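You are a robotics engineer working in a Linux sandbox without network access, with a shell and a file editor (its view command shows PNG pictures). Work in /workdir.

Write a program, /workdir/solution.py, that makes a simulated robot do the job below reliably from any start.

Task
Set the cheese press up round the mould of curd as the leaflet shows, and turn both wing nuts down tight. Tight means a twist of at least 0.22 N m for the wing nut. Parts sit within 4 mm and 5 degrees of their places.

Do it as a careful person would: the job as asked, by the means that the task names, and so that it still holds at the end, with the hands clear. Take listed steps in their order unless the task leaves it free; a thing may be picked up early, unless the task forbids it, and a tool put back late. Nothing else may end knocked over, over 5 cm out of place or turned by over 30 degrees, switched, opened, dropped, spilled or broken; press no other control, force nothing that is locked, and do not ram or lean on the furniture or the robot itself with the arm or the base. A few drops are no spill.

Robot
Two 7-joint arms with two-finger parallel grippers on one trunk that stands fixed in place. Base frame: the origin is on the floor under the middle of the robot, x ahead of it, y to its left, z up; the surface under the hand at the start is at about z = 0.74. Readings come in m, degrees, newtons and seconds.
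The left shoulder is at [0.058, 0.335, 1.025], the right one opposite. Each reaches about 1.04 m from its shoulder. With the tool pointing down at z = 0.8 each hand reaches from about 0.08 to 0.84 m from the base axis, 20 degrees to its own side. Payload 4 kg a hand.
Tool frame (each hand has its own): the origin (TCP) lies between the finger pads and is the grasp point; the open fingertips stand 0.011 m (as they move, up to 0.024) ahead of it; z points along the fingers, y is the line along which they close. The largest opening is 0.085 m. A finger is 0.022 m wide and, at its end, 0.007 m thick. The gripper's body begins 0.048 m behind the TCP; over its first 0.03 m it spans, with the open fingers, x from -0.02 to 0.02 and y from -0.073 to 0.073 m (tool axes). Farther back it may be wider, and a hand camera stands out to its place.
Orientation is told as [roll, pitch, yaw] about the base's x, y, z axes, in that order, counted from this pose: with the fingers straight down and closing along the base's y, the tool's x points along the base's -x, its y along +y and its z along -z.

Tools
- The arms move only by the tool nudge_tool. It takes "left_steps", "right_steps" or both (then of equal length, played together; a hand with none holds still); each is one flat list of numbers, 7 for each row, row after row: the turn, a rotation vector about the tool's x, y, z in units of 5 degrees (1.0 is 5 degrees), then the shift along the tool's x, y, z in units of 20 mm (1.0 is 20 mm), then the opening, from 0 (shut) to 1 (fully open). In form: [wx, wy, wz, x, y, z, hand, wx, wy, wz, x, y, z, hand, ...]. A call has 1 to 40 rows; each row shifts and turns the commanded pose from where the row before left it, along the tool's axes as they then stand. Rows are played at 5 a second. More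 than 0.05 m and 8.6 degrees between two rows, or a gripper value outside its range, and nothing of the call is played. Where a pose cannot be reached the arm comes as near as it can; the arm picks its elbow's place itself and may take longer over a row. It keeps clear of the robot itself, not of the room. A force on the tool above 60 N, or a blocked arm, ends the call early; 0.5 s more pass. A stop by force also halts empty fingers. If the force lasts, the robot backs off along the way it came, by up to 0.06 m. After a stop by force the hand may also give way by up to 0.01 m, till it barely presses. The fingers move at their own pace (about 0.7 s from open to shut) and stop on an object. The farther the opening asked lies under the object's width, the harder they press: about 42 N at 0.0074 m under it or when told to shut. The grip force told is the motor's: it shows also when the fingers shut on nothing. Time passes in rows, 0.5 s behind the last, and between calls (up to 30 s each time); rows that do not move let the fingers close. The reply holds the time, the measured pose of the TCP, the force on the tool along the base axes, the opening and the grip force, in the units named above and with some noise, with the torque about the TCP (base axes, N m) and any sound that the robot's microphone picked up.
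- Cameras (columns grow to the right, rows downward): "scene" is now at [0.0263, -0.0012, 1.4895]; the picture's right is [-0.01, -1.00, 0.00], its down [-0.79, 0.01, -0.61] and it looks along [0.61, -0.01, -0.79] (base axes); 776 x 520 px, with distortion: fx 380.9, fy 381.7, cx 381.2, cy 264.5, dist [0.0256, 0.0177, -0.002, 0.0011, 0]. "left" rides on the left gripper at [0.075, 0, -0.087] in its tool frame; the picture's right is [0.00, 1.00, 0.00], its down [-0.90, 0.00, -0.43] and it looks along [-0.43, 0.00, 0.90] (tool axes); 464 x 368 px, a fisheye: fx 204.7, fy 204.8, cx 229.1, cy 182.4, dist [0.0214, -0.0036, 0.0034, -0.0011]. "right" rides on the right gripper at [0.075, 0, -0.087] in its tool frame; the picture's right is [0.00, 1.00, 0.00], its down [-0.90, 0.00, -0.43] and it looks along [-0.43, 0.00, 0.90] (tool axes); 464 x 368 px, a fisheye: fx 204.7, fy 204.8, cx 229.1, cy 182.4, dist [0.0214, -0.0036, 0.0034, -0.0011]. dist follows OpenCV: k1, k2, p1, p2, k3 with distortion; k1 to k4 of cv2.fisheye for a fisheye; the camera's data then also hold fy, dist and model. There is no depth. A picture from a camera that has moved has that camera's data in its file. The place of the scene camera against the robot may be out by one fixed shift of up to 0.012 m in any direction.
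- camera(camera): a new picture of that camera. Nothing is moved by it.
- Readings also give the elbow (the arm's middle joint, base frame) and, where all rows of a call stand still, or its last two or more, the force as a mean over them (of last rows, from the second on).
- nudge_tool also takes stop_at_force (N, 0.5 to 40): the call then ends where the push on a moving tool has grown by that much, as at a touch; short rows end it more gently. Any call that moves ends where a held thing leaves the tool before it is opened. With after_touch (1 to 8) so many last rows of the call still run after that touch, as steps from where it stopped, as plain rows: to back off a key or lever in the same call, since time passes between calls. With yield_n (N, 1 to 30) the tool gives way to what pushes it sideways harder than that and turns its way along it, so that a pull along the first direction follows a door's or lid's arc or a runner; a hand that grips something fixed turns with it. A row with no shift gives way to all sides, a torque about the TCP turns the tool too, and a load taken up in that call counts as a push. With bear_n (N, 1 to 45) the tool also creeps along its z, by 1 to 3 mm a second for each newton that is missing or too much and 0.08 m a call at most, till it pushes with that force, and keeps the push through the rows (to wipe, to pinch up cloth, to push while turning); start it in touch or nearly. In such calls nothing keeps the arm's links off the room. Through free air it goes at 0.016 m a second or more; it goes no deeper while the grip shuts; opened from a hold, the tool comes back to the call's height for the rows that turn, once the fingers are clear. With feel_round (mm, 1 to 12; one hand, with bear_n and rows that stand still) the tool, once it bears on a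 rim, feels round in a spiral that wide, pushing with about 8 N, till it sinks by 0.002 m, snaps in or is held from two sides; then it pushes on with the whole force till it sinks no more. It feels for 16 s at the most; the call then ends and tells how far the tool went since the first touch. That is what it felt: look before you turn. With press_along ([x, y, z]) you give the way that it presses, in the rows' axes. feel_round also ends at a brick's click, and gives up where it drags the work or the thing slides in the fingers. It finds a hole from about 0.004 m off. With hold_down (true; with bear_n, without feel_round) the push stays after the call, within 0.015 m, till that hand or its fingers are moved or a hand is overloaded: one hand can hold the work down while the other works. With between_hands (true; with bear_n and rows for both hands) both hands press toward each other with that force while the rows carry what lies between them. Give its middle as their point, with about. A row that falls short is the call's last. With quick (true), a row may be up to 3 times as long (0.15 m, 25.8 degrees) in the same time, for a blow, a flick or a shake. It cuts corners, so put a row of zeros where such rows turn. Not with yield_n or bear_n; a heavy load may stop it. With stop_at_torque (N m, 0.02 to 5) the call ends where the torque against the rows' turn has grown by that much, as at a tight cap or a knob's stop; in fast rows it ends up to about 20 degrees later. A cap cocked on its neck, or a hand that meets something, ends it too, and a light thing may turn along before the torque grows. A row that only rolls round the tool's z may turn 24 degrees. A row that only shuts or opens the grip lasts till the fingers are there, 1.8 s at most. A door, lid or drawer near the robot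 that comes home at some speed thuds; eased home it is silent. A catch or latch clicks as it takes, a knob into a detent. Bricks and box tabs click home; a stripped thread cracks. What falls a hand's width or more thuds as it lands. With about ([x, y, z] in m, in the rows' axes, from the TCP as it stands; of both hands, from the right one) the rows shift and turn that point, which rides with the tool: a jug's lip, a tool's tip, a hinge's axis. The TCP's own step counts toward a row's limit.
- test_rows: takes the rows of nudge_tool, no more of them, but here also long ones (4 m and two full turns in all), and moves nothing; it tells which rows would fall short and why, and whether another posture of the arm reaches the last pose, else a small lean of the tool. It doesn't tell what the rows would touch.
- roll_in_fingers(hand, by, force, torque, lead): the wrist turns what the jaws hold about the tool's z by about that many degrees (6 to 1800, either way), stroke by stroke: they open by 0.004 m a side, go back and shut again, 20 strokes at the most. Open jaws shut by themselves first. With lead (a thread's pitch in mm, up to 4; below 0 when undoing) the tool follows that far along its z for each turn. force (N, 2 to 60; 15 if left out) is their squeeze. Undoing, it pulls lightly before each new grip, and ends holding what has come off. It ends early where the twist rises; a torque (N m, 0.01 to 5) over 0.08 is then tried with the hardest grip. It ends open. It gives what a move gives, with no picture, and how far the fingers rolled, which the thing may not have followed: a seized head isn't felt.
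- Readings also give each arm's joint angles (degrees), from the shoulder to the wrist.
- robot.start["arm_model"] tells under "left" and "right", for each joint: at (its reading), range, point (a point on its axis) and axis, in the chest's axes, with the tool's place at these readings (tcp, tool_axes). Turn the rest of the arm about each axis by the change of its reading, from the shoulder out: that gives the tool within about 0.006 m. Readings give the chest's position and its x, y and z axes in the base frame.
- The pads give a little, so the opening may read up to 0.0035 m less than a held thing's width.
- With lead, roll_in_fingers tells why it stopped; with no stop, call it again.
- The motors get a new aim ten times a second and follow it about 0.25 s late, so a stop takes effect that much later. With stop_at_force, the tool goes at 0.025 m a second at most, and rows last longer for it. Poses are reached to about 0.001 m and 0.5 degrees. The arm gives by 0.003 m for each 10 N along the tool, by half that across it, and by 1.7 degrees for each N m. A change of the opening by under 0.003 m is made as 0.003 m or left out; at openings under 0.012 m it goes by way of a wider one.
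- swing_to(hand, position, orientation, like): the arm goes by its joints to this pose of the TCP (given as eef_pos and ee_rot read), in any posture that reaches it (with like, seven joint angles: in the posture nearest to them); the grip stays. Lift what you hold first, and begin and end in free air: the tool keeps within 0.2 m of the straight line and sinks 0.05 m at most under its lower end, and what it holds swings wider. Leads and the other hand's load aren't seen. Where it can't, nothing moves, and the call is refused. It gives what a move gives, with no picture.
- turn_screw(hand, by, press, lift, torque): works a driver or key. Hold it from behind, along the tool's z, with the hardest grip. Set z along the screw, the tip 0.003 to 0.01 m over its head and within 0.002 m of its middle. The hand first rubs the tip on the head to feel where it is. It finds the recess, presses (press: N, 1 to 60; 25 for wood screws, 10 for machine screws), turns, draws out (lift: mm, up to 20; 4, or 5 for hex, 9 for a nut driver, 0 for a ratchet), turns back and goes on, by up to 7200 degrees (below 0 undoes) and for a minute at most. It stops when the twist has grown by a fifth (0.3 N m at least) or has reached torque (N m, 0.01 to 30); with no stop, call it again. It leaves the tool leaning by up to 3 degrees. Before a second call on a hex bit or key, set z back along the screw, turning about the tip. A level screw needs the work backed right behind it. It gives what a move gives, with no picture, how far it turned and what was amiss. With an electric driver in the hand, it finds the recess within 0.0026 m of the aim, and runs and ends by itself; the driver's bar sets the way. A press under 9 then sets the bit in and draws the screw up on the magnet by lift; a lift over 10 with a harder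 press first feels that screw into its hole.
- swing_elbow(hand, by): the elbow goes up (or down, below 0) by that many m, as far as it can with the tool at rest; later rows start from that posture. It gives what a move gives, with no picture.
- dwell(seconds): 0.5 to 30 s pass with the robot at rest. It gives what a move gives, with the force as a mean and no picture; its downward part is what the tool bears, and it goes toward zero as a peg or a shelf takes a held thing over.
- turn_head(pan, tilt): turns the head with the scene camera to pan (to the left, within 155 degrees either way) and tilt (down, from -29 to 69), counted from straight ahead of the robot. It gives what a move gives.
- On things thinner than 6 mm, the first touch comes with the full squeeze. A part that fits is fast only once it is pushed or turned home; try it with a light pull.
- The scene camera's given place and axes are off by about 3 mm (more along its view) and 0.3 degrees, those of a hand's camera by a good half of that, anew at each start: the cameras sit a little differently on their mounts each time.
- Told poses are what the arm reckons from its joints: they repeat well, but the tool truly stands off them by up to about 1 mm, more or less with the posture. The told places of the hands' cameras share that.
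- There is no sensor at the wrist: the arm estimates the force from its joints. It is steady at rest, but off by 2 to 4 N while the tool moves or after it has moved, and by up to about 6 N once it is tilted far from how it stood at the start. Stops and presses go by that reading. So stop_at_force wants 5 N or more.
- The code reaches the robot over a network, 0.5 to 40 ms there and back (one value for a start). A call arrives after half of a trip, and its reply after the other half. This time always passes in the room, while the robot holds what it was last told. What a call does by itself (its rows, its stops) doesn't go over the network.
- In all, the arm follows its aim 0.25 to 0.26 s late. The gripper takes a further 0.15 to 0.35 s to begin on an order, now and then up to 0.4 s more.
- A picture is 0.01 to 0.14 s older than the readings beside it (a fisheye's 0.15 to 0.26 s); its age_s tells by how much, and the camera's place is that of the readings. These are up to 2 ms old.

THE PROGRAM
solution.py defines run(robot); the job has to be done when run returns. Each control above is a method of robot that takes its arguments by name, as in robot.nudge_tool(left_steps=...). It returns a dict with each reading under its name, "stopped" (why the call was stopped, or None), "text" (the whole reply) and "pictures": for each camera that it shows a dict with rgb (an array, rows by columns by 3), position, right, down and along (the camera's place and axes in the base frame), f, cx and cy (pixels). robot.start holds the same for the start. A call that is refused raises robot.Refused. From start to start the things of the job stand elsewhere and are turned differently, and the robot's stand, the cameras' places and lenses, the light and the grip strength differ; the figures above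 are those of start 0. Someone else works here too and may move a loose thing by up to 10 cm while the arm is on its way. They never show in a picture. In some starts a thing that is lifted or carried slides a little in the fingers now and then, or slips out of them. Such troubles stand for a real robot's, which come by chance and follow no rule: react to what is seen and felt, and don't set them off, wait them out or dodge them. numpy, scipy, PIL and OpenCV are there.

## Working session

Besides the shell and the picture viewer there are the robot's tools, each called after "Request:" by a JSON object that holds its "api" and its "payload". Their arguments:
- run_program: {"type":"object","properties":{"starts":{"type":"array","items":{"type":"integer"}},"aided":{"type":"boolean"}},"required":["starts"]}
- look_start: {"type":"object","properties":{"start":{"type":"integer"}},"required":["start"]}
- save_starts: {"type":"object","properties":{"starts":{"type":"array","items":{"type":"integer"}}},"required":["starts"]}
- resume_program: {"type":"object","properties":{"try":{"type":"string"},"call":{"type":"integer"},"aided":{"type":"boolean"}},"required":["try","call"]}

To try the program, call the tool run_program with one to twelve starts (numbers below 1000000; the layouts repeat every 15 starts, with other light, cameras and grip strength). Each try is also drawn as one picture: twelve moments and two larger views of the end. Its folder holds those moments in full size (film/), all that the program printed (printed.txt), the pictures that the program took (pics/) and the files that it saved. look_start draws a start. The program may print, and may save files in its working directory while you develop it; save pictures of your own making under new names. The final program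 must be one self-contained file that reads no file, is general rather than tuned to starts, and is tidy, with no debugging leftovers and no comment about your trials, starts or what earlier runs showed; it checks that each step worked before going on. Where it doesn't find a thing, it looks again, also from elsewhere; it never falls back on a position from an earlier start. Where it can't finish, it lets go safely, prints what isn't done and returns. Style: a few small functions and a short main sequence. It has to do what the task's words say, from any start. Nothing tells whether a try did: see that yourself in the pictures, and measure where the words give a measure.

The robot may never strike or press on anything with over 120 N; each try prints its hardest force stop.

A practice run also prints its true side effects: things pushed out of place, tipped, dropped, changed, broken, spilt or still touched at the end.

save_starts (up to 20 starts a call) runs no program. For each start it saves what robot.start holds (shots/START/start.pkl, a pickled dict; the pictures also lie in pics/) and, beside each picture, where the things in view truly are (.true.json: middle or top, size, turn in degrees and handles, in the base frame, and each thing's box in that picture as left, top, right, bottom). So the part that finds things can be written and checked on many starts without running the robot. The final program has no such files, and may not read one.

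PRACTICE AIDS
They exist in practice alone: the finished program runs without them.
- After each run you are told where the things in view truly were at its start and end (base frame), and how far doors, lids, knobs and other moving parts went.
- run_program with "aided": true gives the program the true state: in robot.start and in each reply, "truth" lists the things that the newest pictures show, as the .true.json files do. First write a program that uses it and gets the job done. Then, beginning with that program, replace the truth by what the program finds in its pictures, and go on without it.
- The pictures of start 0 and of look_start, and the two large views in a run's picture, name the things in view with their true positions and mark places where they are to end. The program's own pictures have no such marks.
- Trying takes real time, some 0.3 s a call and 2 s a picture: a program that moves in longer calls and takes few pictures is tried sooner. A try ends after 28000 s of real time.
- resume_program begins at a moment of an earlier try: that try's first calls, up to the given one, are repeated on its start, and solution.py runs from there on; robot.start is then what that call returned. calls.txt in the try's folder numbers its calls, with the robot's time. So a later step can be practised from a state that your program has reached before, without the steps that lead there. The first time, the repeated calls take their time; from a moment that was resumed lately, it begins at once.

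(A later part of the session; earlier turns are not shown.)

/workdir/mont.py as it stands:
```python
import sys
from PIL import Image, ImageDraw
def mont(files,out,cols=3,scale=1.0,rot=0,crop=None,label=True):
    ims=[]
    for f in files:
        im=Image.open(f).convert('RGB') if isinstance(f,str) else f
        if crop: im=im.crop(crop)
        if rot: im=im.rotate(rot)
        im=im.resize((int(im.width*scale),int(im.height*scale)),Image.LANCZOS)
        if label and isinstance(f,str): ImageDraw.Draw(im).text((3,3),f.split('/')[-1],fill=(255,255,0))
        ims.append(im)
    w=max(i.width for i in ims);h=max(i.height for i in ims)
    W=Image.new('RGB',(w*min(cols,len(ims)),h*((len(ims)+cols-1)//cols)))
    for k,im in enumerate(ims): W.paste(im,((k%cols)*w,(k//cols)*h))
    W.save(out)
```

View /workdir/pics/a.png

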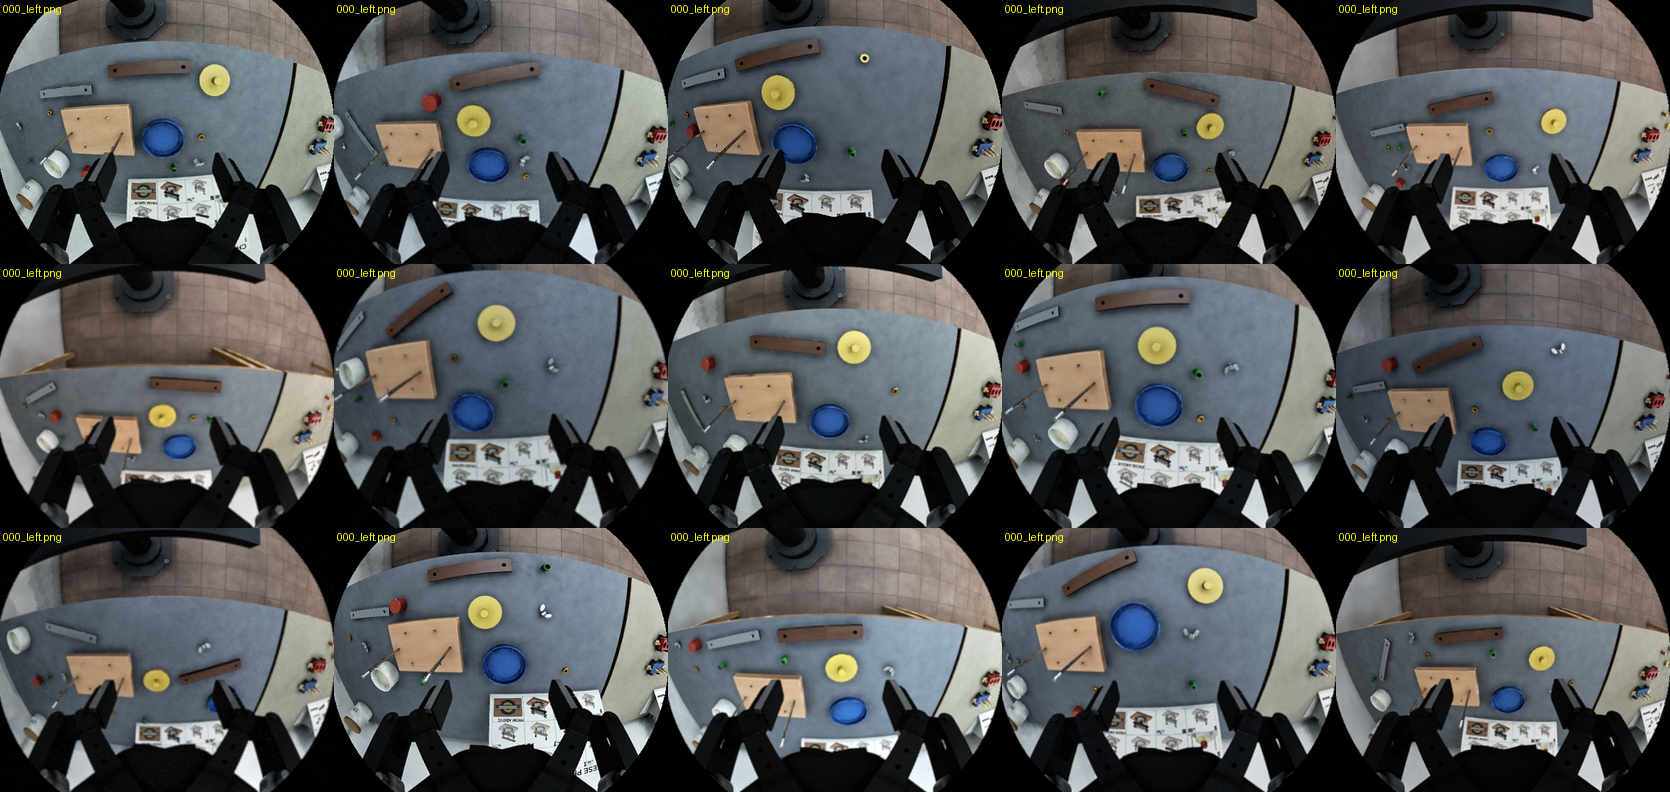

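```bash
cd /workdir; cat > lib1.py <<'EOF'
import numpy as np, pickle, time, json
from scipy.spatial.transform import Rotation as Rot
np.set_printoptions(precision=4, suppress=True, linewidth=160)
R0 = np.diag([-1.0, 1.0, -1.0])
UP = np.array([0,0,1.0])
CAM=np.array([0.075,0,-0.087])
def rpy(r, p, y):
    return Rot.from_euler('xyz', [r, p, y], degrees=True).as_matrix() @ R0
def att(a, t):
    return rpy(0, t, a+180)
def hd(a): return np.array([np.cos(np.radians(a)),np.sin(np.radians(a)),0])
def tip(w): return 0.011-0.044+np.sqrt(0.0575**2-(w/2-0.0055)**2)
class Arm:
    def __init__(s, robot, side):
        s.robot, s.side = robot, side
        s.sg = 1 if side=='left' else -1
        s.read(robot.start); s.hand = min(1.0, s.width/0.085)
        z=s.R[:,2]; y=s.R[:,1]
        a=np.degrees(np.arctan2(y[0],-y[1]))
        if abs(a)>150: a=-s.sg*abs(a)
        s.a=a; s.t=np.degrees(np.arctan2(z@hd(a),-z[2]))
    def read(s, r):
        s.r = r
        s.p = np.array(r[s.side+'_eef_pos']); s.R = rpy(*r[s.side+'_ee_rot'])
        s.width = r[s.side+'_grip_width']; s.force=np.array(r[s.side+'_force']); s.moment=np.array(r[s.side+'_moment'])
        s.j=np.array(r[s.side+'_joint angles'])
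    def rows(s, q, a, t, step=0.04, turn=8.0):
        q=np.array(q,float)
        n = max(1, int(np.ceil(max(np.linalg.norm(q-s.p)/step, np.hypot(a-s.a,t-s.t)/turn))))
        p,R,out=s.p,s.R,[]
        for i in range(1,n+1):
            f=i/n
            pn=s.p+f*(q-s.p); Rn=att(s.a+f*(a-s.a),s.t+f*(t-s.t))
            out.append(list(np.degrees(Rot.from_matrix(R.T@Rn).as_rotvec())/5)+list(R.T@(pn-p)/0.02)+[s.hand])
            p,R=pn,Rn
        return out
    def play(s, rows, **kw):
        for i in range(0, len(rows), 40):
            r = s.robot.nudge_tool(**{s.side+'_steps': [float(v) for row in rows[i:i+40] for v in row]}, **kw)
            s.read(r)
            if r['stopped']: print('   stopped', r['stopped']); break
        return r
    def go(s, p, a=None, t=None, step=0.04, turn=8.0, **kw):
        a=s.a if a is None else a; t=s.t if t is None else t
        r=s.play(s.rows(p,a,t,step,turn), **kw); s.a,s.t=a,t
        s.err=(s.p-p)*1000; s.rerr=np.degrees(Rot.from_matrix(s.R@att(a,t).T).as_rotvec())
        return r
    def by(s,d,**kw): return s.go(s.p+np.array(d),**kw)
    def grip(s, w):
        s.hand = w/0.085
        return s.play([[0]*6+[s.hand]])
    def shot(s,tag=''):
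        r=s.robot.camera(camera=s.side)
        keep(tag,s,r)
        return r
    def say(s,tag=''):
        print(tag,s.side,'t',s.r['time_s'],'p',s.p,'err',np.round(s.err,1),'rerr',np.round(s.rerr,1),'F',s.force,'M',s.moment,'w',s.width,s.r[s.side+'_grip_force'],'j',s.j)
N=[0]
def keep(tag,arm,r):
    for c,p in r['pictures'].items():
        N[0]+=1
        pickle.dump(dict(pic=p,tag=tag,p=arm.p,R=arm.R,w=arm.width,side=arm.side,cam=c,truth=r.get('truth')),open(f'v{N[0]:03d}_{tag}.pkl','wb'))
def truths(*rs):
    T={}
    for r in rs:
        for t in r.get('truth',[]):
            L=T.setdefault(t['name'],[])
            if not any(np.linalg.norm(np.array(t['centre'])-u['centre'])<0.005 for u in L): L.append(t)
    return T
EOF
cat lib1.py > solution.py; cat >> solution.py <<'EOF'
def run(robot):
    L = Arm(robot,'left'); Rr=Arm(robot,'right')
    T=truths(robot.start)
    def view(A,c,h,a,t,tag,back=0.0):
        R=att(a,t); c=np.array(c,float)
        along=R@np.array([-0.43,0,0.903])
        q=c-along*h-R@CAM
        A.go(q,a,t); A.say(tag); robot.dwell(seconds=0.5); A.shot(tag)
    Rr.go([0.45,-0.45,1.0],0,30); Rr.say()
    L.go([0.45,0.3,1.0],0,30); L.say()
    b=np.array([0.61,0,0.76])
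    view(L,b,0.34,0,30,'base')
    view(L,b+[0,0.09,0.176],0.16,0,30,'rodL')
    view(L,b+[0,0.09,0.176],0.16,-60,30,'rodL')
    view(L,b+[0,-0.09,0.176],0.16,-30,30,'rodR')
    L.go([0.47,0.0,0.97],0,30)
    view(L,b,0.17,0,30,'board')
    view(L,b+[-0.03,0,0.03],0.22,0,70,'boardside')
    view(L,b+[0,0.05,0.13],0.18,0,85,'rodside')
    L.go([0.45,0.2,0.95],0,30)
    for n,h in [('whey dish',0.17),('yellow pressing disc',0.16),('wooden pressing bar',0.16),('spring',0.155),('brass collar',0.15),('wing nut',0.15)]:
        t=[t for t in T[n] if t['centre'][1]>0][0]; c=t['centre']
        view(L,c,h+0.03,0,30,n.split()[-1])
        view(L,c,h,0,30,n.split()[-1])
        view(L,c,h+0.02,0,60,n.split()[-1]+'side')
        L.by([0,0,0.06],t=30)
    L.go([0.45,0.4,1.0],0,30)
    for n,h in [('wing nut',0.15),('cheese mould',0.19),('red pusher block',0.17),('metal top bar',0.16)]:
        t=[t for t in T[n] if t['centre'][1]<0][0]; c=t['centre']
        a=-40 if 'block' in n else 0
        Rr.go([c[0]-0.03,c[1]-0.01,0.99],0,30)
        view(Rr,c,h+(0.12 if 'block' in n else 0),0,30,n.split()[-1])
        if 'block' not in n: view(Rr,c,h+0.02,0,60,n.split()[-1]+'side')
        Rr.go([Rr.p[0],Rr.p[1],0.99],t=30)
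    Rr.go([0.45,-0.3,0.80],0,0); Rr.grip(0.02)
    r=Rr.go([0.45,-0.3,0.755],stop_at_force=6,step=0.005); Rr.say('table'); print(r['text'])
    Rr.by([0,0,0.1])
    Rr.go([0.56,-0.02,0.82]); Rr.go([0.56,0,0.775],stop_at_force=6,step=0.005); Rr.say('board')
    Rr.by([0,0,0.04]); Rr.go([0.5,0,0.82]); Rr.go([0.51,0.0,0.776]); Rr.say()
    r=Rr.go([0.535,0.0,0.776],stop_at_force=10,step=0.003); Rr.say('push'); 
    Rr.go([0.5,0,0.82])
EOF
```

```text
(no output)
```

Request:
{"api": "run_program", "payload": {"starts": [0], "aided": true}}

```text
start 0: the program crashed; ended at 57 s after 45 calls; force stops 0; side effects: none; picture: runs/004_start0/film.png
truly, at the start (base frame, m): whey dish middle [0.64, 0.205, 0.75], turned 88.0 degrees; cheese mould middle [0.749, -0.221, 0.77], turned -160.0 degrees; yellow pressing disc middle [0.461, 0.346, 0.755], turned -84.0 degrees; red pusher block middle [0.783, -0.086, 0.758], turned 134.0 degrees; wooden pressing bar middle [0.432, 0.169, 0.749], turned -89.0 degrees; metal top bar middle [0.478, -0.106, 0.745], turned -92.0 degrees; spring middle [0.747, 0.24, 0.756], turned 60.0 degrees; brass collar middle [0.636, 0.324, 0.744], turned -44.0 degrees; spring middle [0.768, -0.433, 0.756], turned 33.0 degrees; brass collar middle [0.544, -0.189, 0.744], turned -26.0 degrees; wing nut middle [0.733, 0.324, 0.748], turned -125.0 degrees; wing nut middle [0.586, -0.413, 0.748], turned 43.0 degrees; cheese press base middle [0.61, 0.0, 0.838], turned -90.0 degrees
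truly, at the end (base frame, m): whey dish middle [0.64, 0.205, 0.75], turned 88.0 degrees; cheese mould middle [0.749, -0.221, 0.77], turned -160.0 degrees; yellow pressing disc middle [0.461, 0.346, 0.755], turned -84.0 degrees; red pusher block middle [0.783, -0.086, 0.758], turned 134.0 degrees; wooden pressing bar middle [0.432, 0.169, 0.749], turned -89.0 degrees; metal top bar middle [0.478, -0.106, 0.745], turned -92.0 degrees; spring middle [0.747, 0.24, 0.756], turned 60.0 degrees; brass collar middle [0.636, 0.324, 0.744], turned -44.0 degrees; spring middle [0.768, -0.433, 0.756], turned 33.0 degrees; brass collar middle [0.544, -0.189, 0.744], turned -26.0 degrees; wing nut middle [0.733, 0.324, 0.748], turned -125.0 degrees; wing nut middle [0.586, -0.413, 0.748], turned 43.0 degrees; cheese press base middle [0.61, 0.0, 0.838], turned -90.0 degrees
 97.4  35.   20.5 -74.1]
boardside left t 33.5 p [0.4815 0.0004 0.8467] err [-0.3  0.4  0.1] rerr [-0.2  0.2 -0.2] F [ 0.7 -0.2  0.6] M [ 0.22  0.16 -0.04] w 0.0851 0.2 j [ 95.8  61.9  38.6 124.4 -66.7 -38.  -13.7]
rodside left t 36.4 p [0.5356 0.0505 0.8992] err [0.6 0.5 0.2] rerr [ 0.1 -0.   0.2] F [-0.7 -2.1  0.1] M [0.27 0.04 0.4 ] w 0.0851 0.1 j [ 90.2  69.1  42.2 128.2 -58.4 -53.5 -27.1]
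dish left t 41.5 p [0.6037 0.2055 0.837 ] err [1.  0.5 0.4] rerr [ 0.3 -0.   0.1] F [-1.3 -0.1 -0.3] M [-0.03 -0.13  0.  ] w 0.0851 0.0 j [ 35.2  36.3  24.9 113.5 -52.8   6.4  32.9]
dish left t 43.2 p [0.6054 0.2048 0.8067] err [ 0.3 -0.2  0.1] rerr [ 0.3 -0.2  0.1] F [-1.4 -0.7 -0.5] M [ 0.16 -0.16  0.12] w 0.0851 0.0 j [ 27.2  39.1  13.3 114.  -53.5  -1.7  34.9]
dishside left t 46.2 p [0.5691 0.2045 0.7991] err [-1.  -0.5  1. ] rerr [-0.3  0.3 -0.4] F [-1.1 -0.3 -0.3] M [ 0.27 -0.01  0.04] w 0.0851 0.0 j [ 21.3  56.5  -6.8 138.1 -24.9 -75.2  -1.3]
disc left t 51.9 p [0.4387 0.3312 0.8346] err [ 14.2 -14.8   3. ] rerr [-0.1 -0.2  0.5] F [-0.6  1.1 -0.2] M [-0.05  0.02 -0.11] w 0.0851 0.0 j [-37.8  34.1 -51.1 145.1 -53.  -33.6  54.5]
disc left t 54.5 p [0.4377 0.3326 0.8318] err [ 10.8 -13.4  30.1] rerr [ 0.2 -0.1  0.1] F [-0.1 -0.9  0.3] M [ 0.23 -0.03  0.08] w 0.0851 0.1 j [-46.   44.8 -67.2 145.2 -62.9 -47.2  66.2]
discside left t 56.2 p [0.4378 0.3327 0.8319] err [ 41.  -13.3  37.1] rerr [ 0.1 29.9  0.1] F [-0.1 -1.   0.2] M [ 0.24 -0.02  0.07] w 0.0851 0.0 j [-46.   44.8 -67.2 145.2 -62.9 -47.2  66.2]
Traceback (most recent call last):
  File "solution.py", line 95, in run
    L.by([0,0,0.06],t=30)
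    ~~~~^^^^^^^^^^^^^^^^^
  File "solution.py", line 48, in by
    def by(s,d,**kw): return s.go(s.p+np.array(d),**kw)
                             ~~~~^^^^^^^^^^^^^^^^^^^^^^
  File "solution.py", line 45, in go
    r=s.play(s.rows(p,a,t,step,turn), **kw); s.a,s.t=a,t
  File "solution.py", line 39, in play
    r = s.robot.nudge_tool(**{s.side+'_steps': [float(v) for row in rows[i:i+40] for v in row]}, **kw)
Refused: row 1 steps farther than a row can; nothing moved
```

```bash
cd /workdir; ls runs/*start0*
```

```text
calls.txt
film
film.png
pics
printed.txt
solution.py
v001_base.pkl
v002_rodL.pkl
v003_rodL.pkl
v004_rodR.pkl
v005_board.pkl
v006_boardside.pkl
v007_rodside.pkl
v008_dish.pkl
v009_dish.pkl
v010_dishside.pkl
v011_disc.pkl
v012_disc.pkl
v013_discside.pkl
```

```bash
cd /workdir; head -8 runs/004_start0/printed.txt; cat > vw.py <<'EOF'
import pickle,glob,sys,numpy as np
from PIL import Image, ImageDraw
from mont import mont
def load(f): return pickle.load(open(f,'rb'))
def im(f,crop=None,s=1.0):
    i=Image.fromarray(load(f)['pic']['rgb'])
    if crop: i=i.crop(crop)
    i=i.resize((int(i.width*s),int(i.height*s)),Image.BICUBIC)
    ImageDraw.Draw(i).text((3,3),f.split('/')[-1],fill=(255,255,0))
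    return i
if __name__=='__main__':
    fs=sorted(glob.glob(sys.argv[1]+'/v*.pkl'))
    lo,hi=int(sys.argv[2]),int(sys.argv[3])
    fs=[f for f in fs if lo<=int(f.split('/')[-1][1:4])<=hi]
    s=float(sys.argv[4]) if len(sys.argv)>4 else 1.2
    cols=int(sys.argv[5]) if len(sys.argv)>5 else 3
    crop=eval(sys.argv[6]) if len(sys.argv)>6 else None
    mont([im(f,crop,s) for f in fs],'pics/a.png',cols)
EOF
python3 vw.py runs/004_start0 1 12 1.1
```

```text
 right t 5.2 p [ 0.4494 -0.4496  0.9996] err [-0.6  0.4 -0.4] rerr [ 0.3  0.1 -0.2] F [ 0.7 -0.7 -2. ] M [ 0.11 -0.04  0.3 ] w 0.0851 0.1 j [-52.1   1.5 -25.  123.1 -25.2  31.   45.9]
 left t 10.7 p [0.4498 0.2991 0.9999] err [-0.2 -0.9 -0.1] rerr [ 0.2  0.2 -0.1] F [-1.7 -0.9  0.2] M [ 0.28 -0.19  0.  ] w 0.0851 0.0 j [-45.5  -2.9 -49.5 126.    0.4  26.1  -4.8]
base left t 14.2 p [0.5621 0.0017 0.9882] err [0.4 1.7 2.1] rerr [-0.3 -0.   0. ] F [-1.7 -0.9 -0.2] M [ 0.26 -0.3   0.06] w 0.0851 0.0 j [ 19.3  33.3 -38.6  87.8  54.   55.9 -78. ]
rodL left t 17.1 p [0.5758 0.0882 0.9816] err [-0.1 -1.8 -1.1] rerr [0.  0.  0.1] F [-1.   0.4  0.9] M [ 0.04  0.05 -0.03] w 0.0851 0.0 j [  7.7  28.3 -38.2  96.9  52.2  47.  -71.7]
rodL left t 20.2 p [0.5927 0.1196 0.9833] err [-0.2  0.1  0.6] rerr [ 0.1 -0.2 -0.2] F [-1.3 -0.7  0.4] M [ 0.29 -0.09  0.05] w 0.0851 0.0 j [-30.6  49.2 -76.9  91.   43.3  49.8  11. ]
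rodR left t 22.9 p [ 0.5818 -0.0724  0.9824] err [ 1.3  0.5 -0.3] rerr [ 0.3 -0.2  0.3] F [-2.1  0.2 -0.5] M [-0.01 -0.21 -0.02] w 0.0851 0.1 j [ 23.5  34.8 -27.9  82.4  35.5  40.7 -35.3]
board left t 27.5 p [ 0.5746 -0.0005  0.816 ] err [-0.5 -0.5 -0.6] rerr [0.2 0.1 0.1] F [-1.1 -1.2 -0.4] M [ 0.21 -0.15  0.01] w 0.0851 0.0 j [ 50.3  44.1  12.3  97.4  35.   20.5 -74.1]
boardside left t 33.5 p [0.4815 0.0004 0.8467] err [-0.3  0.4  0.1] rerr [-0.2  0.2 -0.2] F [ 0.7 -0.2  0.6] M [ 0.22  0.16 -0.04] w 0.0851 0.2 j [ 95.8  61.9  38.6 124.4 -66.7 -38.  -13.7]
```

View /workdir/pics/a.png

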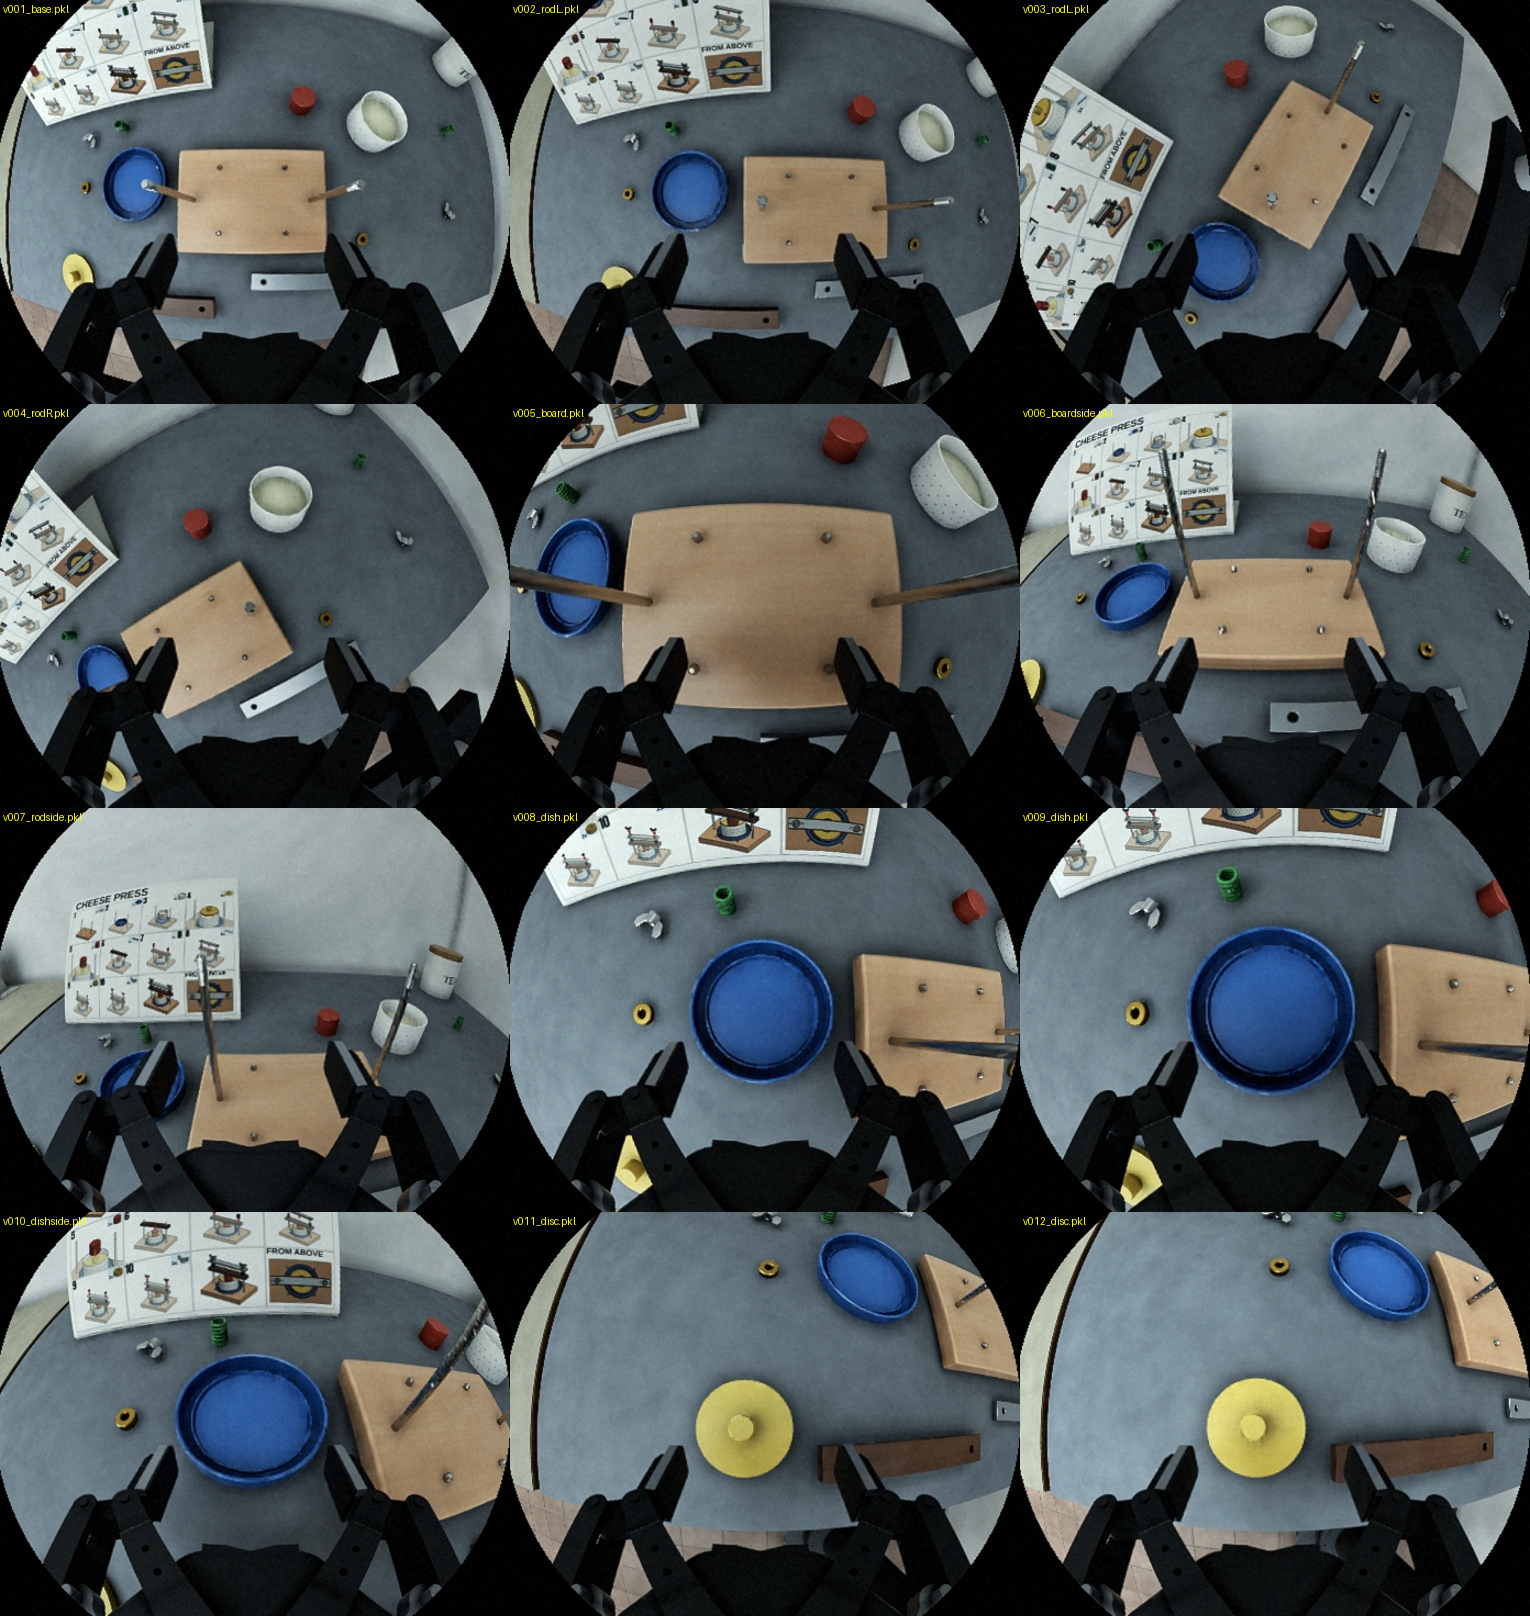

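```bash
cd /workdir; cat >> lib1.py <<'EOF'
def shoulder(A): return np.array([0.058,0.335*A.sg,1.025])
def best_a(A,c,t):
    best=None
    for a in range(-120,121,10):
        W=np.array(c)-0.3095*att(a,t)[:,2]; d=np.linalg.norm(W-shoulder(A))
        cost=max(0,0.36-d)*100+max(0,d-0.70)*100+abs(a+20*A.sg)*0.002
        if best is None or cost<best[0]: best=(cost,a)
    return best[1]
def view(A,c,h,a,t,tag):
    R=att(a,t); c=np.array(c,float)
    along=R@np.array([-0.43,0,0.903])
    q=c-along*h-R@CAM
    A.go(q,a,t); A.read(A.robot.dwell(seconds=0.5)); return A.shot(tag)
EOF
cat lib1.py > solution.py; cat >> solution.py <<'EOF'
def run(robot):
    L = Arm(robot,'left'); Rr=Arm(robot,'right')
    T=truths(robot.start)
    Rr.go([0.5,-0.4,1.0],0,20); Rr.say()
    L.go([0.5,0.3,1.0],0,20); L.say()
    for k in range(3):
        L.read(robot.dwell(seconds=0.5)); print('dwell',L.p,L.r['left_ee_rot'],L.force,L.moment)
    for k in range(3):
        L.play([[0]*6+[1]]); print('zero',L.p,L.r['left_ee_rot'],L.force,L.moment)
    for k in range(3):
        L.play([[0,0,0,0,2,0,1]]*3); print('out',L.p,L.r['left_ee_rot'],L.force,L.moment)
        L.play([[0,0,0,0,-2,0,1]]*3); print('back',L.p,L.r['left_ee_rot'],L.force,L.moment)
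    L.read(robot.dwell(seconds=0.5)); print('dwell',L.p,L.r['left_ee_rot'],L.force,L.moment)
    for k in range(5):
        L.play([[0,0,0,0,0.015,0,1]]); print('tiny',L.p,L.r['left_ee_rot'],L.force,L.moment)
    print(robot.test_rows(left_steps=[0,0,0,0,0,2,1]))
    print(robot.test_rows(left_steps=[0,0,0,20,0,0,1]))
    print(robot.test_rows(left_steps=[0,0,30,0,0,0,1,0,0,30,0,0,0,1]))
    for A,lst in [(L,[('yellow pressing disc',0.16),('wooden pressing bar',0.16),('spring',0.155),('brass collar',0.15),('wing nut',0.15)]),(Rr,[('wing nut',0.15),('cheese mould',0.19),('red pusher block',0.19),('metal top bar',0.16)])]:
      for n,h in lst:
        t=[t for t in T[n] if t['centre'][1]*A.sg>0][0]; c=np.array(t['centre'])
        a=best_a(A,c,30)
        if 'block' in n: a=70
        if 'metal' in n: a=60
        A.go([c[0]-0.03,c[1],0.98],a,30)
        view(A,c,h,a,30,n.split()[-1]); A.say(n)
        if 'bar' not in n:
            view(A,c,h+0.01,a if 'disc' not in n else -80,55,n.split()[-1]+'side'); A.say(n)
        A.go([A.p[0],A.p[1],0.98],t=30)
      A.go([0.55,0.4*A.sg,1.0],0,20)
    Rr.go([0.45,-0.3,0.90],0,0);Rr.go([0.45,-0.3,0.78],0,0); Rr.grip(0.02)
    r=Rr.go([0.45,-0.3,0.755],stop_at_force=6,step=0.002); Rr.say('table'); print(r['text'])
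    Rr.by([0,0,0.1])
    Rr.go([0.5,0,0.86],90); Rr.go([0.56,0,0.80]); Rr.go([0.56,0,0.775],stop_at_force=6,step=0.002); Rr.say('board')
    Rr.by([0,0,0.04]); Rr.go([0.507,0,0.82]); Rr.go([0.507,0.0,0.776]); Rr.say()
    r=Rr.go([0.525,0.0,0.776],stop_at_force=15,step=0.002); Rr.say('push'); 
    Rr.go([0.5,0,0.82])
EOF
```

```text
(no output)
```

Request:
{"api": "run_program", "payload": {"starts": [0], "aided": true}}

```text
start 0: the program crashed; ended at 92 s after 70 calls; force stops 0; side effects: none; picture: runs/005_start0/film.png
truly, at the start (base frame, m): whey dish middle [0.64, 0.205, 0.75], turned 88.0 degrees; cheese mould middle [0.749, -0.221, 0.77], turned -160.0 degrees; yellow pressing disc middle [0.461, 0.346, 0.755], turned -84.0 degrees; red pusher block middle [0.783, -0.086, 0.758], turned 134.0 degrees; wooden pressing bar middle [0.432, 0.169, 0.749], turned -89.0 degrees; metal top bar middle [0.478, -0.106, 0.745], turned -92.0 degrees; spring middle [0.747, 0.24, 0.756], turned 60.0 degrees; brass collar middle [0.636, 0.324, 0.744], turned -44.0 degrees; spring middle [0.768, -0.433, 0.756], turned 33.0 degrees; brass collar middle [0.544, -0.189, 0.744], turned -26.0 degrees; wing nut middle [0.733, 0.324, 0.748], turned -125.0 degrees; wing nut middle [0.586, -0.413, 0.748], turned 43.0 degrees; cheese press base middle [0.61, 0.0, 0.838], turned -90.0 degrees
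truly, at the end (base frame, m): whey dish middle [0.64, 0.205, 0.75], turned 88.0 degrees; cheese mould middle [0.749, -0.221, 0.77], turned -160.0 degrees; yellow pressing disc middle [0.461, 0.346, 0.755], turned -84.0 degrees; red pusher block middle [0.783, -0.086, 0.758], turned 134.0 degrees; wooden pressing bar middle [0.432, 0.169, 0.749], turned -89.0 degrees; metal top bar middle [0.478, -0.106, 0.745], turned -92.0 degrees; spring middle [0.747, 0.24, 0.756], turned 60.0 degrees; brass collar middle [0.636, 0.324, 0.744], turned -44.0 degrees; spring middle [0.768, -0.433, 0.756], turned 33.0 degrees; brass collar middle [0.544, -0.189, 0.744], turned -26.0 degrees; wing nut middle [0.733, 0.324, 0.748], turned -125.0 degrees; wing nut middle [0.586, -0.413, 0.748], turned 43.0 degrees; leaflet middle [0.901, 0.289, 0.873], turned -86.0 degrees; cheese press base middle [0.61, 0.0, 0.838], turned -90.0 degrees; stoneware jar middle [0.97, -0.53, 0.801], turned -90.0 degrees; lid middle [0.97, -0.53, 0.866], turned -90.0 degrees
  19.6   72.7]
spring left t 61.0 p [0.6971 0.2579 0.7877] err [ 0.1 -0.5 -0.5] rerr [-0.3  0.1  0.1] F [-0.7 -1.1  2.4] M [0.47 0.33 0.1 ] w 0.0851 0.1 j [-143.8  -77.9 -113.   113.9 -143.9   79.2  113.6]
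brass collar left t 68.0 p [0.6042 0.3354 0.781 ] err [-0.5  0.4 -0.2] rerr [-0.2  0.2 -0.1] F [-1.4 -1.2 -0.3] M [ 0.26 -0.17  0.11] w 0.0851 0.1 j [-145.8  -77.4  -95.6  113.5 -110.2   85.4  101.8]
brass collar left t 70.5 p [0.5884 0.3406 0.7713] err [-0.1 -0.5 -0.5] rerr [0.5 0.1 0.4] F [-0.8 -1.1  0.8] M [ 0.36 -0.02  0.12] w 0.0851 0.0 j [-155.4  -84.4 -110.6  130.6 -142.5  105.2  128.2]
wing nut left t 77.4 p [0.7031 0.335  0.7838] err [ 1.5 -0.5 -0.8] rerr [ 0.1 -0.   0.1] F [-1.2 -1.   0.2] M [ 0.07 -0.02  0.06] w 0.0851 0.0 j [-149.7  -80.9  -94.4   93.9 -111.3   82.1   86.3]
wing nut left t 79.8 p [0.6857 0.3413 0.7766] err [0.1 0.5 0.7] rerr [-0.1  0.   0. ] F [-1.  -0.6  0.9] M [0.3  0.15 0.07] w 0.0851 0.1 j [-153.3  -85.9 -106.1  113.4 -144.4   93.6  112.7]
wing nut right t 88.0 p [ 0.5547 -0.4247  0.7846] err [ 0.  -0.1 -0.9] rerr [0.2 0.1 0. ] F [-0.2 -1.3 -2. ] M [ 0.16 -0.23  0.29] w 0.0851 0.0 j [-44.6  44.9 -30.7 118.9  -1.8  -1.3  47.7]
   stopped stopped in row 4 (right hand): the arm was blocked (upper arm on something outside); the commanded pose is now the measured one
wing nut right t 91.0 p [ 0.5459 -0.4261  0.7799] err [7.5 4.1 4. ] rerr [-4.7 10.8  0.3] F [-1.8 -3.1 -3.4] M [ 0.47 -0.51  0.36] w 0.0851 0.0 j [-58.7  55.1 -39.9 127.7  13.1 -20.5  47.7]
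   stopped stopped in row 2 (right hand): the arm was blocked (upper arm on something outside); the commanded pose is now the measured one
Traceback (most recent call last):
  File "solution.py", line 107, in run
    A.go([c[0]-0.03,c[1],0.98],a,30)
    ~~~~^^^^^^^^^^^^^^^^^^^^^^^^^^^^
  File "solution.py", line 45, in go
    r=s.play(s.rows(p,a,t,step,turn), **kw); s.a,s.t=a,t
  File "solution.py", line 39, in play
    r = s.robot.nudge_tool(**{s.side+'_steps': [float(v) for row in rows[i:i+40] for v in row]}, **kw)
Refused: row 1 steps farther than a row can; nothing moved
```

```bash
cd /workdir; D=$(ls -d runs/*start0 | tail -1); echo $D; head -c 7000 $D/printed.txt; python3 vw.py $D 1 16 2 4 "(130,100,330,290)"
```

```text
runs/005_start0
 right t 5.2 p [ 0.4996 -0.3997  0.9998] err [-0.4  0.3 -0.2] rerr [-0.1 -0.1 -0. ] F [ 0.4 -0.2 -1.5] M [0.09 0.05 0.17] w 0.0851 0.1 j [-26.3   9.6 -16.6 109.3  -1.1  41.7  11.1]
 left t 10.3 p [0.5001 0.2993 1.0009] err [ 0.1 -0.7  0.9] rerr [-0.3  0.1 -0. ] F [-2.1 -1.6  0. ] M [ 0.17 -0.28  0.11] w 0.0851 0.0 j [-11.9   9.1 -19.2 109.7   7.4  42.1 -11.2]
dwell [0.5002 0.2994 1.0008] [0.2, 19.9, 179.9] [-1.9 -1.7  0.1] [ 0.19 -0.23  0.12]
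dwell [0.5003 0.2994 1.0008] [0.2, 19.9, 179.9] [-2.  -1.7  0. ] [ 0.19 -0.27  0.1 ]
dwell [0.5003 0.2994 1.0009] [0.2, 19.9, 179.9] [-2.  -1.7  0. ] [ 0.2  -0.27  0.1 ]
zero [0.5003 0.2994 1.0008] [0.2, 19.9, 179.9] [-2.  -1.7  0. ] [ 0.19 -0.25  0.11]
zero [0.5003 0.2994 1.0008] [0.2, 19.9, 179.9] [-2.1 -1.7  0. ] [ 0.19 -0.27  0.11]
zero [0.5003 0.2994 1.0009] [0.2, 19.9, 179.9] [-2.  -1.5  0. ] [ 0.17 -0.26  0.11]
out [0.5002 0.1798 0.9999] [-0.1, 19.9, 179.9] [-1.1  0.   0.4] [ 0.05 -0.05 -0.09]
back [0.5001 0.3007 1.    ] [0.0, 20.0, -180.0] [-2.  -1.4 -0.5] [ 0.31 -0.3   0.04]
out [0.5004 0.1798 1.0007] [-0.2, 19.9, 180.0] [-1.  -0.6 -0.7] [ 0.13 -0.08 -0.1 ]
back [0.4998 0.3    1.    ] [0.0, 20.0, -180.0] [-1.1 -1.2  0.3] [ 0.2  -0.21  0.02]
out [0.4997 0.1799 1.0003] [-0.2, 19.9, 180.0] [-1.1 -0.5 -2. ] [ 0.11 -0.19  0.  ]
back [0.4999 0.2997 0.9998] [0.0, 19.9, 180.0] [-1.5 -0.7 -0.4] [ 0.04 -0.29  0.02]
dwell [0.4999 0.2997 0.9999] [-0.1, 20.0, 180.0] [-1.6 -0.8 -0.5] [ 0.04 -0.3   0.02]
tiny [0.4999 0.2999 0.9999] [-0.1, 19.9, 180.0] [-1.3 -0.3 -0.3] [ 0.05 -0.18 -0.04]
tiny [0.4999 0.2997 1.    ] [-0.1, 20.0, 180.0] [-1.3 -0.2 -0.3] [ 0.03 -0.18 -0.04]
tiny [0.4999 0.2997 1.    ] [-0.1, 19.9, 180.0] [-1.5 -0.3 -0.4] [ 0.05 -0.2  -0.04]
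tiny [0.5    0.2986 1.    ] [-0.1, 19.9, 179.9] [-1.3  0.4 -0.6] [-0.07 -0.14 -0.01]
tiny [0.5    0.2988 1.    ] [-0.1, 19.9, 180.0] [-1.2  0.4 -0.7] [-0.07 -0.15  0.  ]
{'stopped': None, 'text': 'every row is in reach', 'every row is in reach': '', 'truth': [{'name': 'whey dish', 'centre': [0.64, 0.205, 0.75], 'size': [0.129, 0.129, 0.02], 'yaw': 88.0, 'tilt': 0, 'foot_top_z': [0.74, 0.76]}, {'name': 'cheese mould', 'centre': [0.749, -0.221, 0.77], 'size': [0.097, 0.097, 0.06], 'yaw': -160.0, 'tilt': 0, 'foot_top_z': [0.74, 0.8]}, {'name': 'yellow pressing disc', 'centre': [0.461, 0.346, 0.755], 'size': [0.088, 0.088, 0.031], 'yaw': -84.0, 'tilt': 0, 'foot_top_z': [0.74, 0.771]}, {'name': 'red pusher block', 'centre': [0.783, -0.086, 0.758], 'size': [0.042, 0.042, 0.036], 'yaw': 134.0, 'tilt': 0, 'foot_top_z': [0.74, 0.776]}, {'name': 'wooden pressing bar', 'centre': [0.432, 0.169, 0.749], 'size': [0.216, 0.034, 0.018], 'yaw': -89.0, 'tilt': 0, 'foot_top_z': [0.74, 0.758]}, {'name': 'metal top bar', 'centre': [0.478, -0.106, 0.745], 'size': [0.216, 0.028, 0.01], 'yaw': -92.0, 'tilt': 0, 'foot_top_z': [0.74, 0.75]}, {'name': 'spring', 'centre': [0.747, 0.24, 0.756], 'size': [0.019, 0.018, 0.032], 'yaw': 60.0, 'tilt': 0, 'foot_top_z': [0.74, 0.772]}, {'name': 'brass collar', 'centre': [0.636, 0.324, 0.744], 'size': [0.022, 0.021, 0.009], 'yaw': -44.0, 'tilt': 0, 'foot_top_z': [0.74, 0.749]}, {'name': 'spring', 'centre': [0.768, -0.433, 0.756], 'size': [0.019, 0.018, 0.032], 'yaw': 33.0, 'tilt': 0, 'foot_top_z': [0.74, 0.772]}, {'name': 'brass collar', 'centre': [0.544, -0.189, 0.744], 'size': [0.022, 0.021, 0.009], 'yaw': -26.0, 'tilt': 0, 'foot_top_z': [0.74, 0.749]}, {'name': 'wing nut', 'centre': [0.733, 0.324, 0.748], 'size': [0.042, 0.017, 0.022], 'yaw': -125.0, 'tilt':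 90, 'foot_top_z': [0.74, 0.757]}, {'name': 'wing nut', 'centre': [0.586, -0.413, 0.748], 'size': [0.042, 0.017, 0.022], 'yaw': 43.0, 'tilt': 90, 'foot_top_z': [0.74, 0.757]}, {'name': 'cheese press base', 'centre': [0.61, 0.0, 0.838], 'size': [0.23, 0.16, 0.196], 'yaw': -90.0, 'tilt': 0, 'foot_top_z': [0.74, 0.936]}, {'name': 'leaflet', 'centre': [0.901, 0.289, 0.873], 'size': [0.42, 0.193, 0.265], 'yaw': -86.0, 'tilt': 0, 'foot_top_z': [0.74, 1.005]}], 'pictures': {}}
{'stopped': None, 'text': 'left hand would fall short: row 1 (row 1: joint 4 at its end (1 is at the shoulder); short by 0.082 m and 0.0 degrees; no clear posture reaches the last pose from here; it does with the tool turned by [0.0, -30.0, 0.0] degrees about the base axes)', 'left hand would fall short': 'row 1 (row 1: joint 4 at its end (1 is at the shoulder); short by 0.082 m and 0.0 degrees; no clear posture reaches the last pose from here; it does with the tool turned by [0.0, -30.0, 0.0] degrees about the base axes)', 'truth': [{'name': 'whey dish', 'centre': [0.64, 0.205, 0.75], 'size': [0.129, 0.129, 0.02], 'yaw': 88.0, 'tilt': 0, 'foot_top_z': [0.74, 0.76]}, {'name': 'cheese mould', 'centre': [0.749, -0.221, 0.77], 'size': [0.097, 0.097, 0.06], 'yaw': -160.0, 'tilt': 0, 'foot_top_z': [0.74, 0.8]}, {'name': 'yellow pressing disc', 'centre': [0.461, 0.346, 0.755], 'size': [0.088, 0.088, 0.031], 'yaw': -84.0, 'tilt': 0, 'foot_top_z': [0.74, 0.771]}, {'name': 'red pusher block', 'centre': [0.783, -0.086, 0.758], 'size': [0.042, 0.042, 0.036], 'yaw': 134.0, 'tilt': 0, 'foot_top_z': [0.74, 0.776]}, {'name': 'wooden pressing bar', 'centre': [0.432, 0.169, 0.749], 'size': [0.216, 0.034, 0.018], 'yaw': -89.0, 'tilt': 0, 'foot_top_z': [0.74, 0.758]}, {'name': 'metal top bar', 'centre': [0.478, -0.106, 0.745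], 'size': [0.216, 0.028, 0.01], 'yaw': -92.0, 'tilt': 0, 'foot_top_z': [0.74, 0.75]}, {'name': 'spring', 'centre': [0.747, 0.24, 0.756], 'size': [0.019, 0.018, 0.032], 'yaw': 60.0, 'tilt': 0, 'foot_top_z': [0.74, 0.772]}, {'name': 'brass collar', 'centre': [0.636, 0.324, 0.744], 'size': [0.022, 0.021, 0.009], 'yaw': -44.0, 'tilt': 0, 'foot_top_z': [0.74, 0.749]}, {'name': 'spring', 'centre': [0.768, -0.433, 0.756], 'size': [0.019, 0.018, 0.032], 'yaw': 33.0, 'tilt': 0, 'foot_top_z': [0.74, 0.772]}, {'name': 'brass collar', 'centre': [0.544, -0.189, 0.744], 'size': [0.022, 0.021, 0.009], 'yaw': -26.0, 'tilt': 0, 'foot_top_z': [0.74, 0.749]}, {'name': 'wing nut', 'centre': [0.733, 0.324, 0.748], 'size': [0.042, 0.017, 0.022], 'yaw': -125.0, 'tilt': 90, 'foot_top_z': [0.74, 0.757]}, {'name': 'wing nut', 'centre': [0.586, -0.413, 0.748], 'size': [0.042, 0.017, 0.022], 'yaw': 43.0, 'tilt': 90, 'foot_top_z': [0.74, 0.757]}, {'name': 'cheese press base', 'centre': [0.61, 0.0, 0.838], 'size': [0.23, 0.16, 0.196], 'yaw': -90.0, 'tilt': 0, 'foot_top_z': [0.74, 0.936]}, {'name': 'leaflet', 'centre': [0.901, 0.289, 0.873], 'size': [0.42, 0.193, 0.265], 'yaw': -86.0, 'tilt': 0, 'foot_top_z': [0.74, 1.005]}], 'pictures': {}}
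{'stopped': None, 'text': 'left hand would fall short: row 2 (row 2: joint 6, 7 at its end (1 is at the shoulder); short by 0.001 m and 47.0 degrees; another posture of the arm reaches the last pose)', 'left hand would fall short': 'row 2 (row 2: joint 6, 7 at its end (1 is at the shoulder); short by 0.001 m and 47.0 degrees; another posture of the arm reaches the last pose)', 'truth': [{'name': 'whey dish', 'centre': [0.64, 0.205, 0.75], 'si
```

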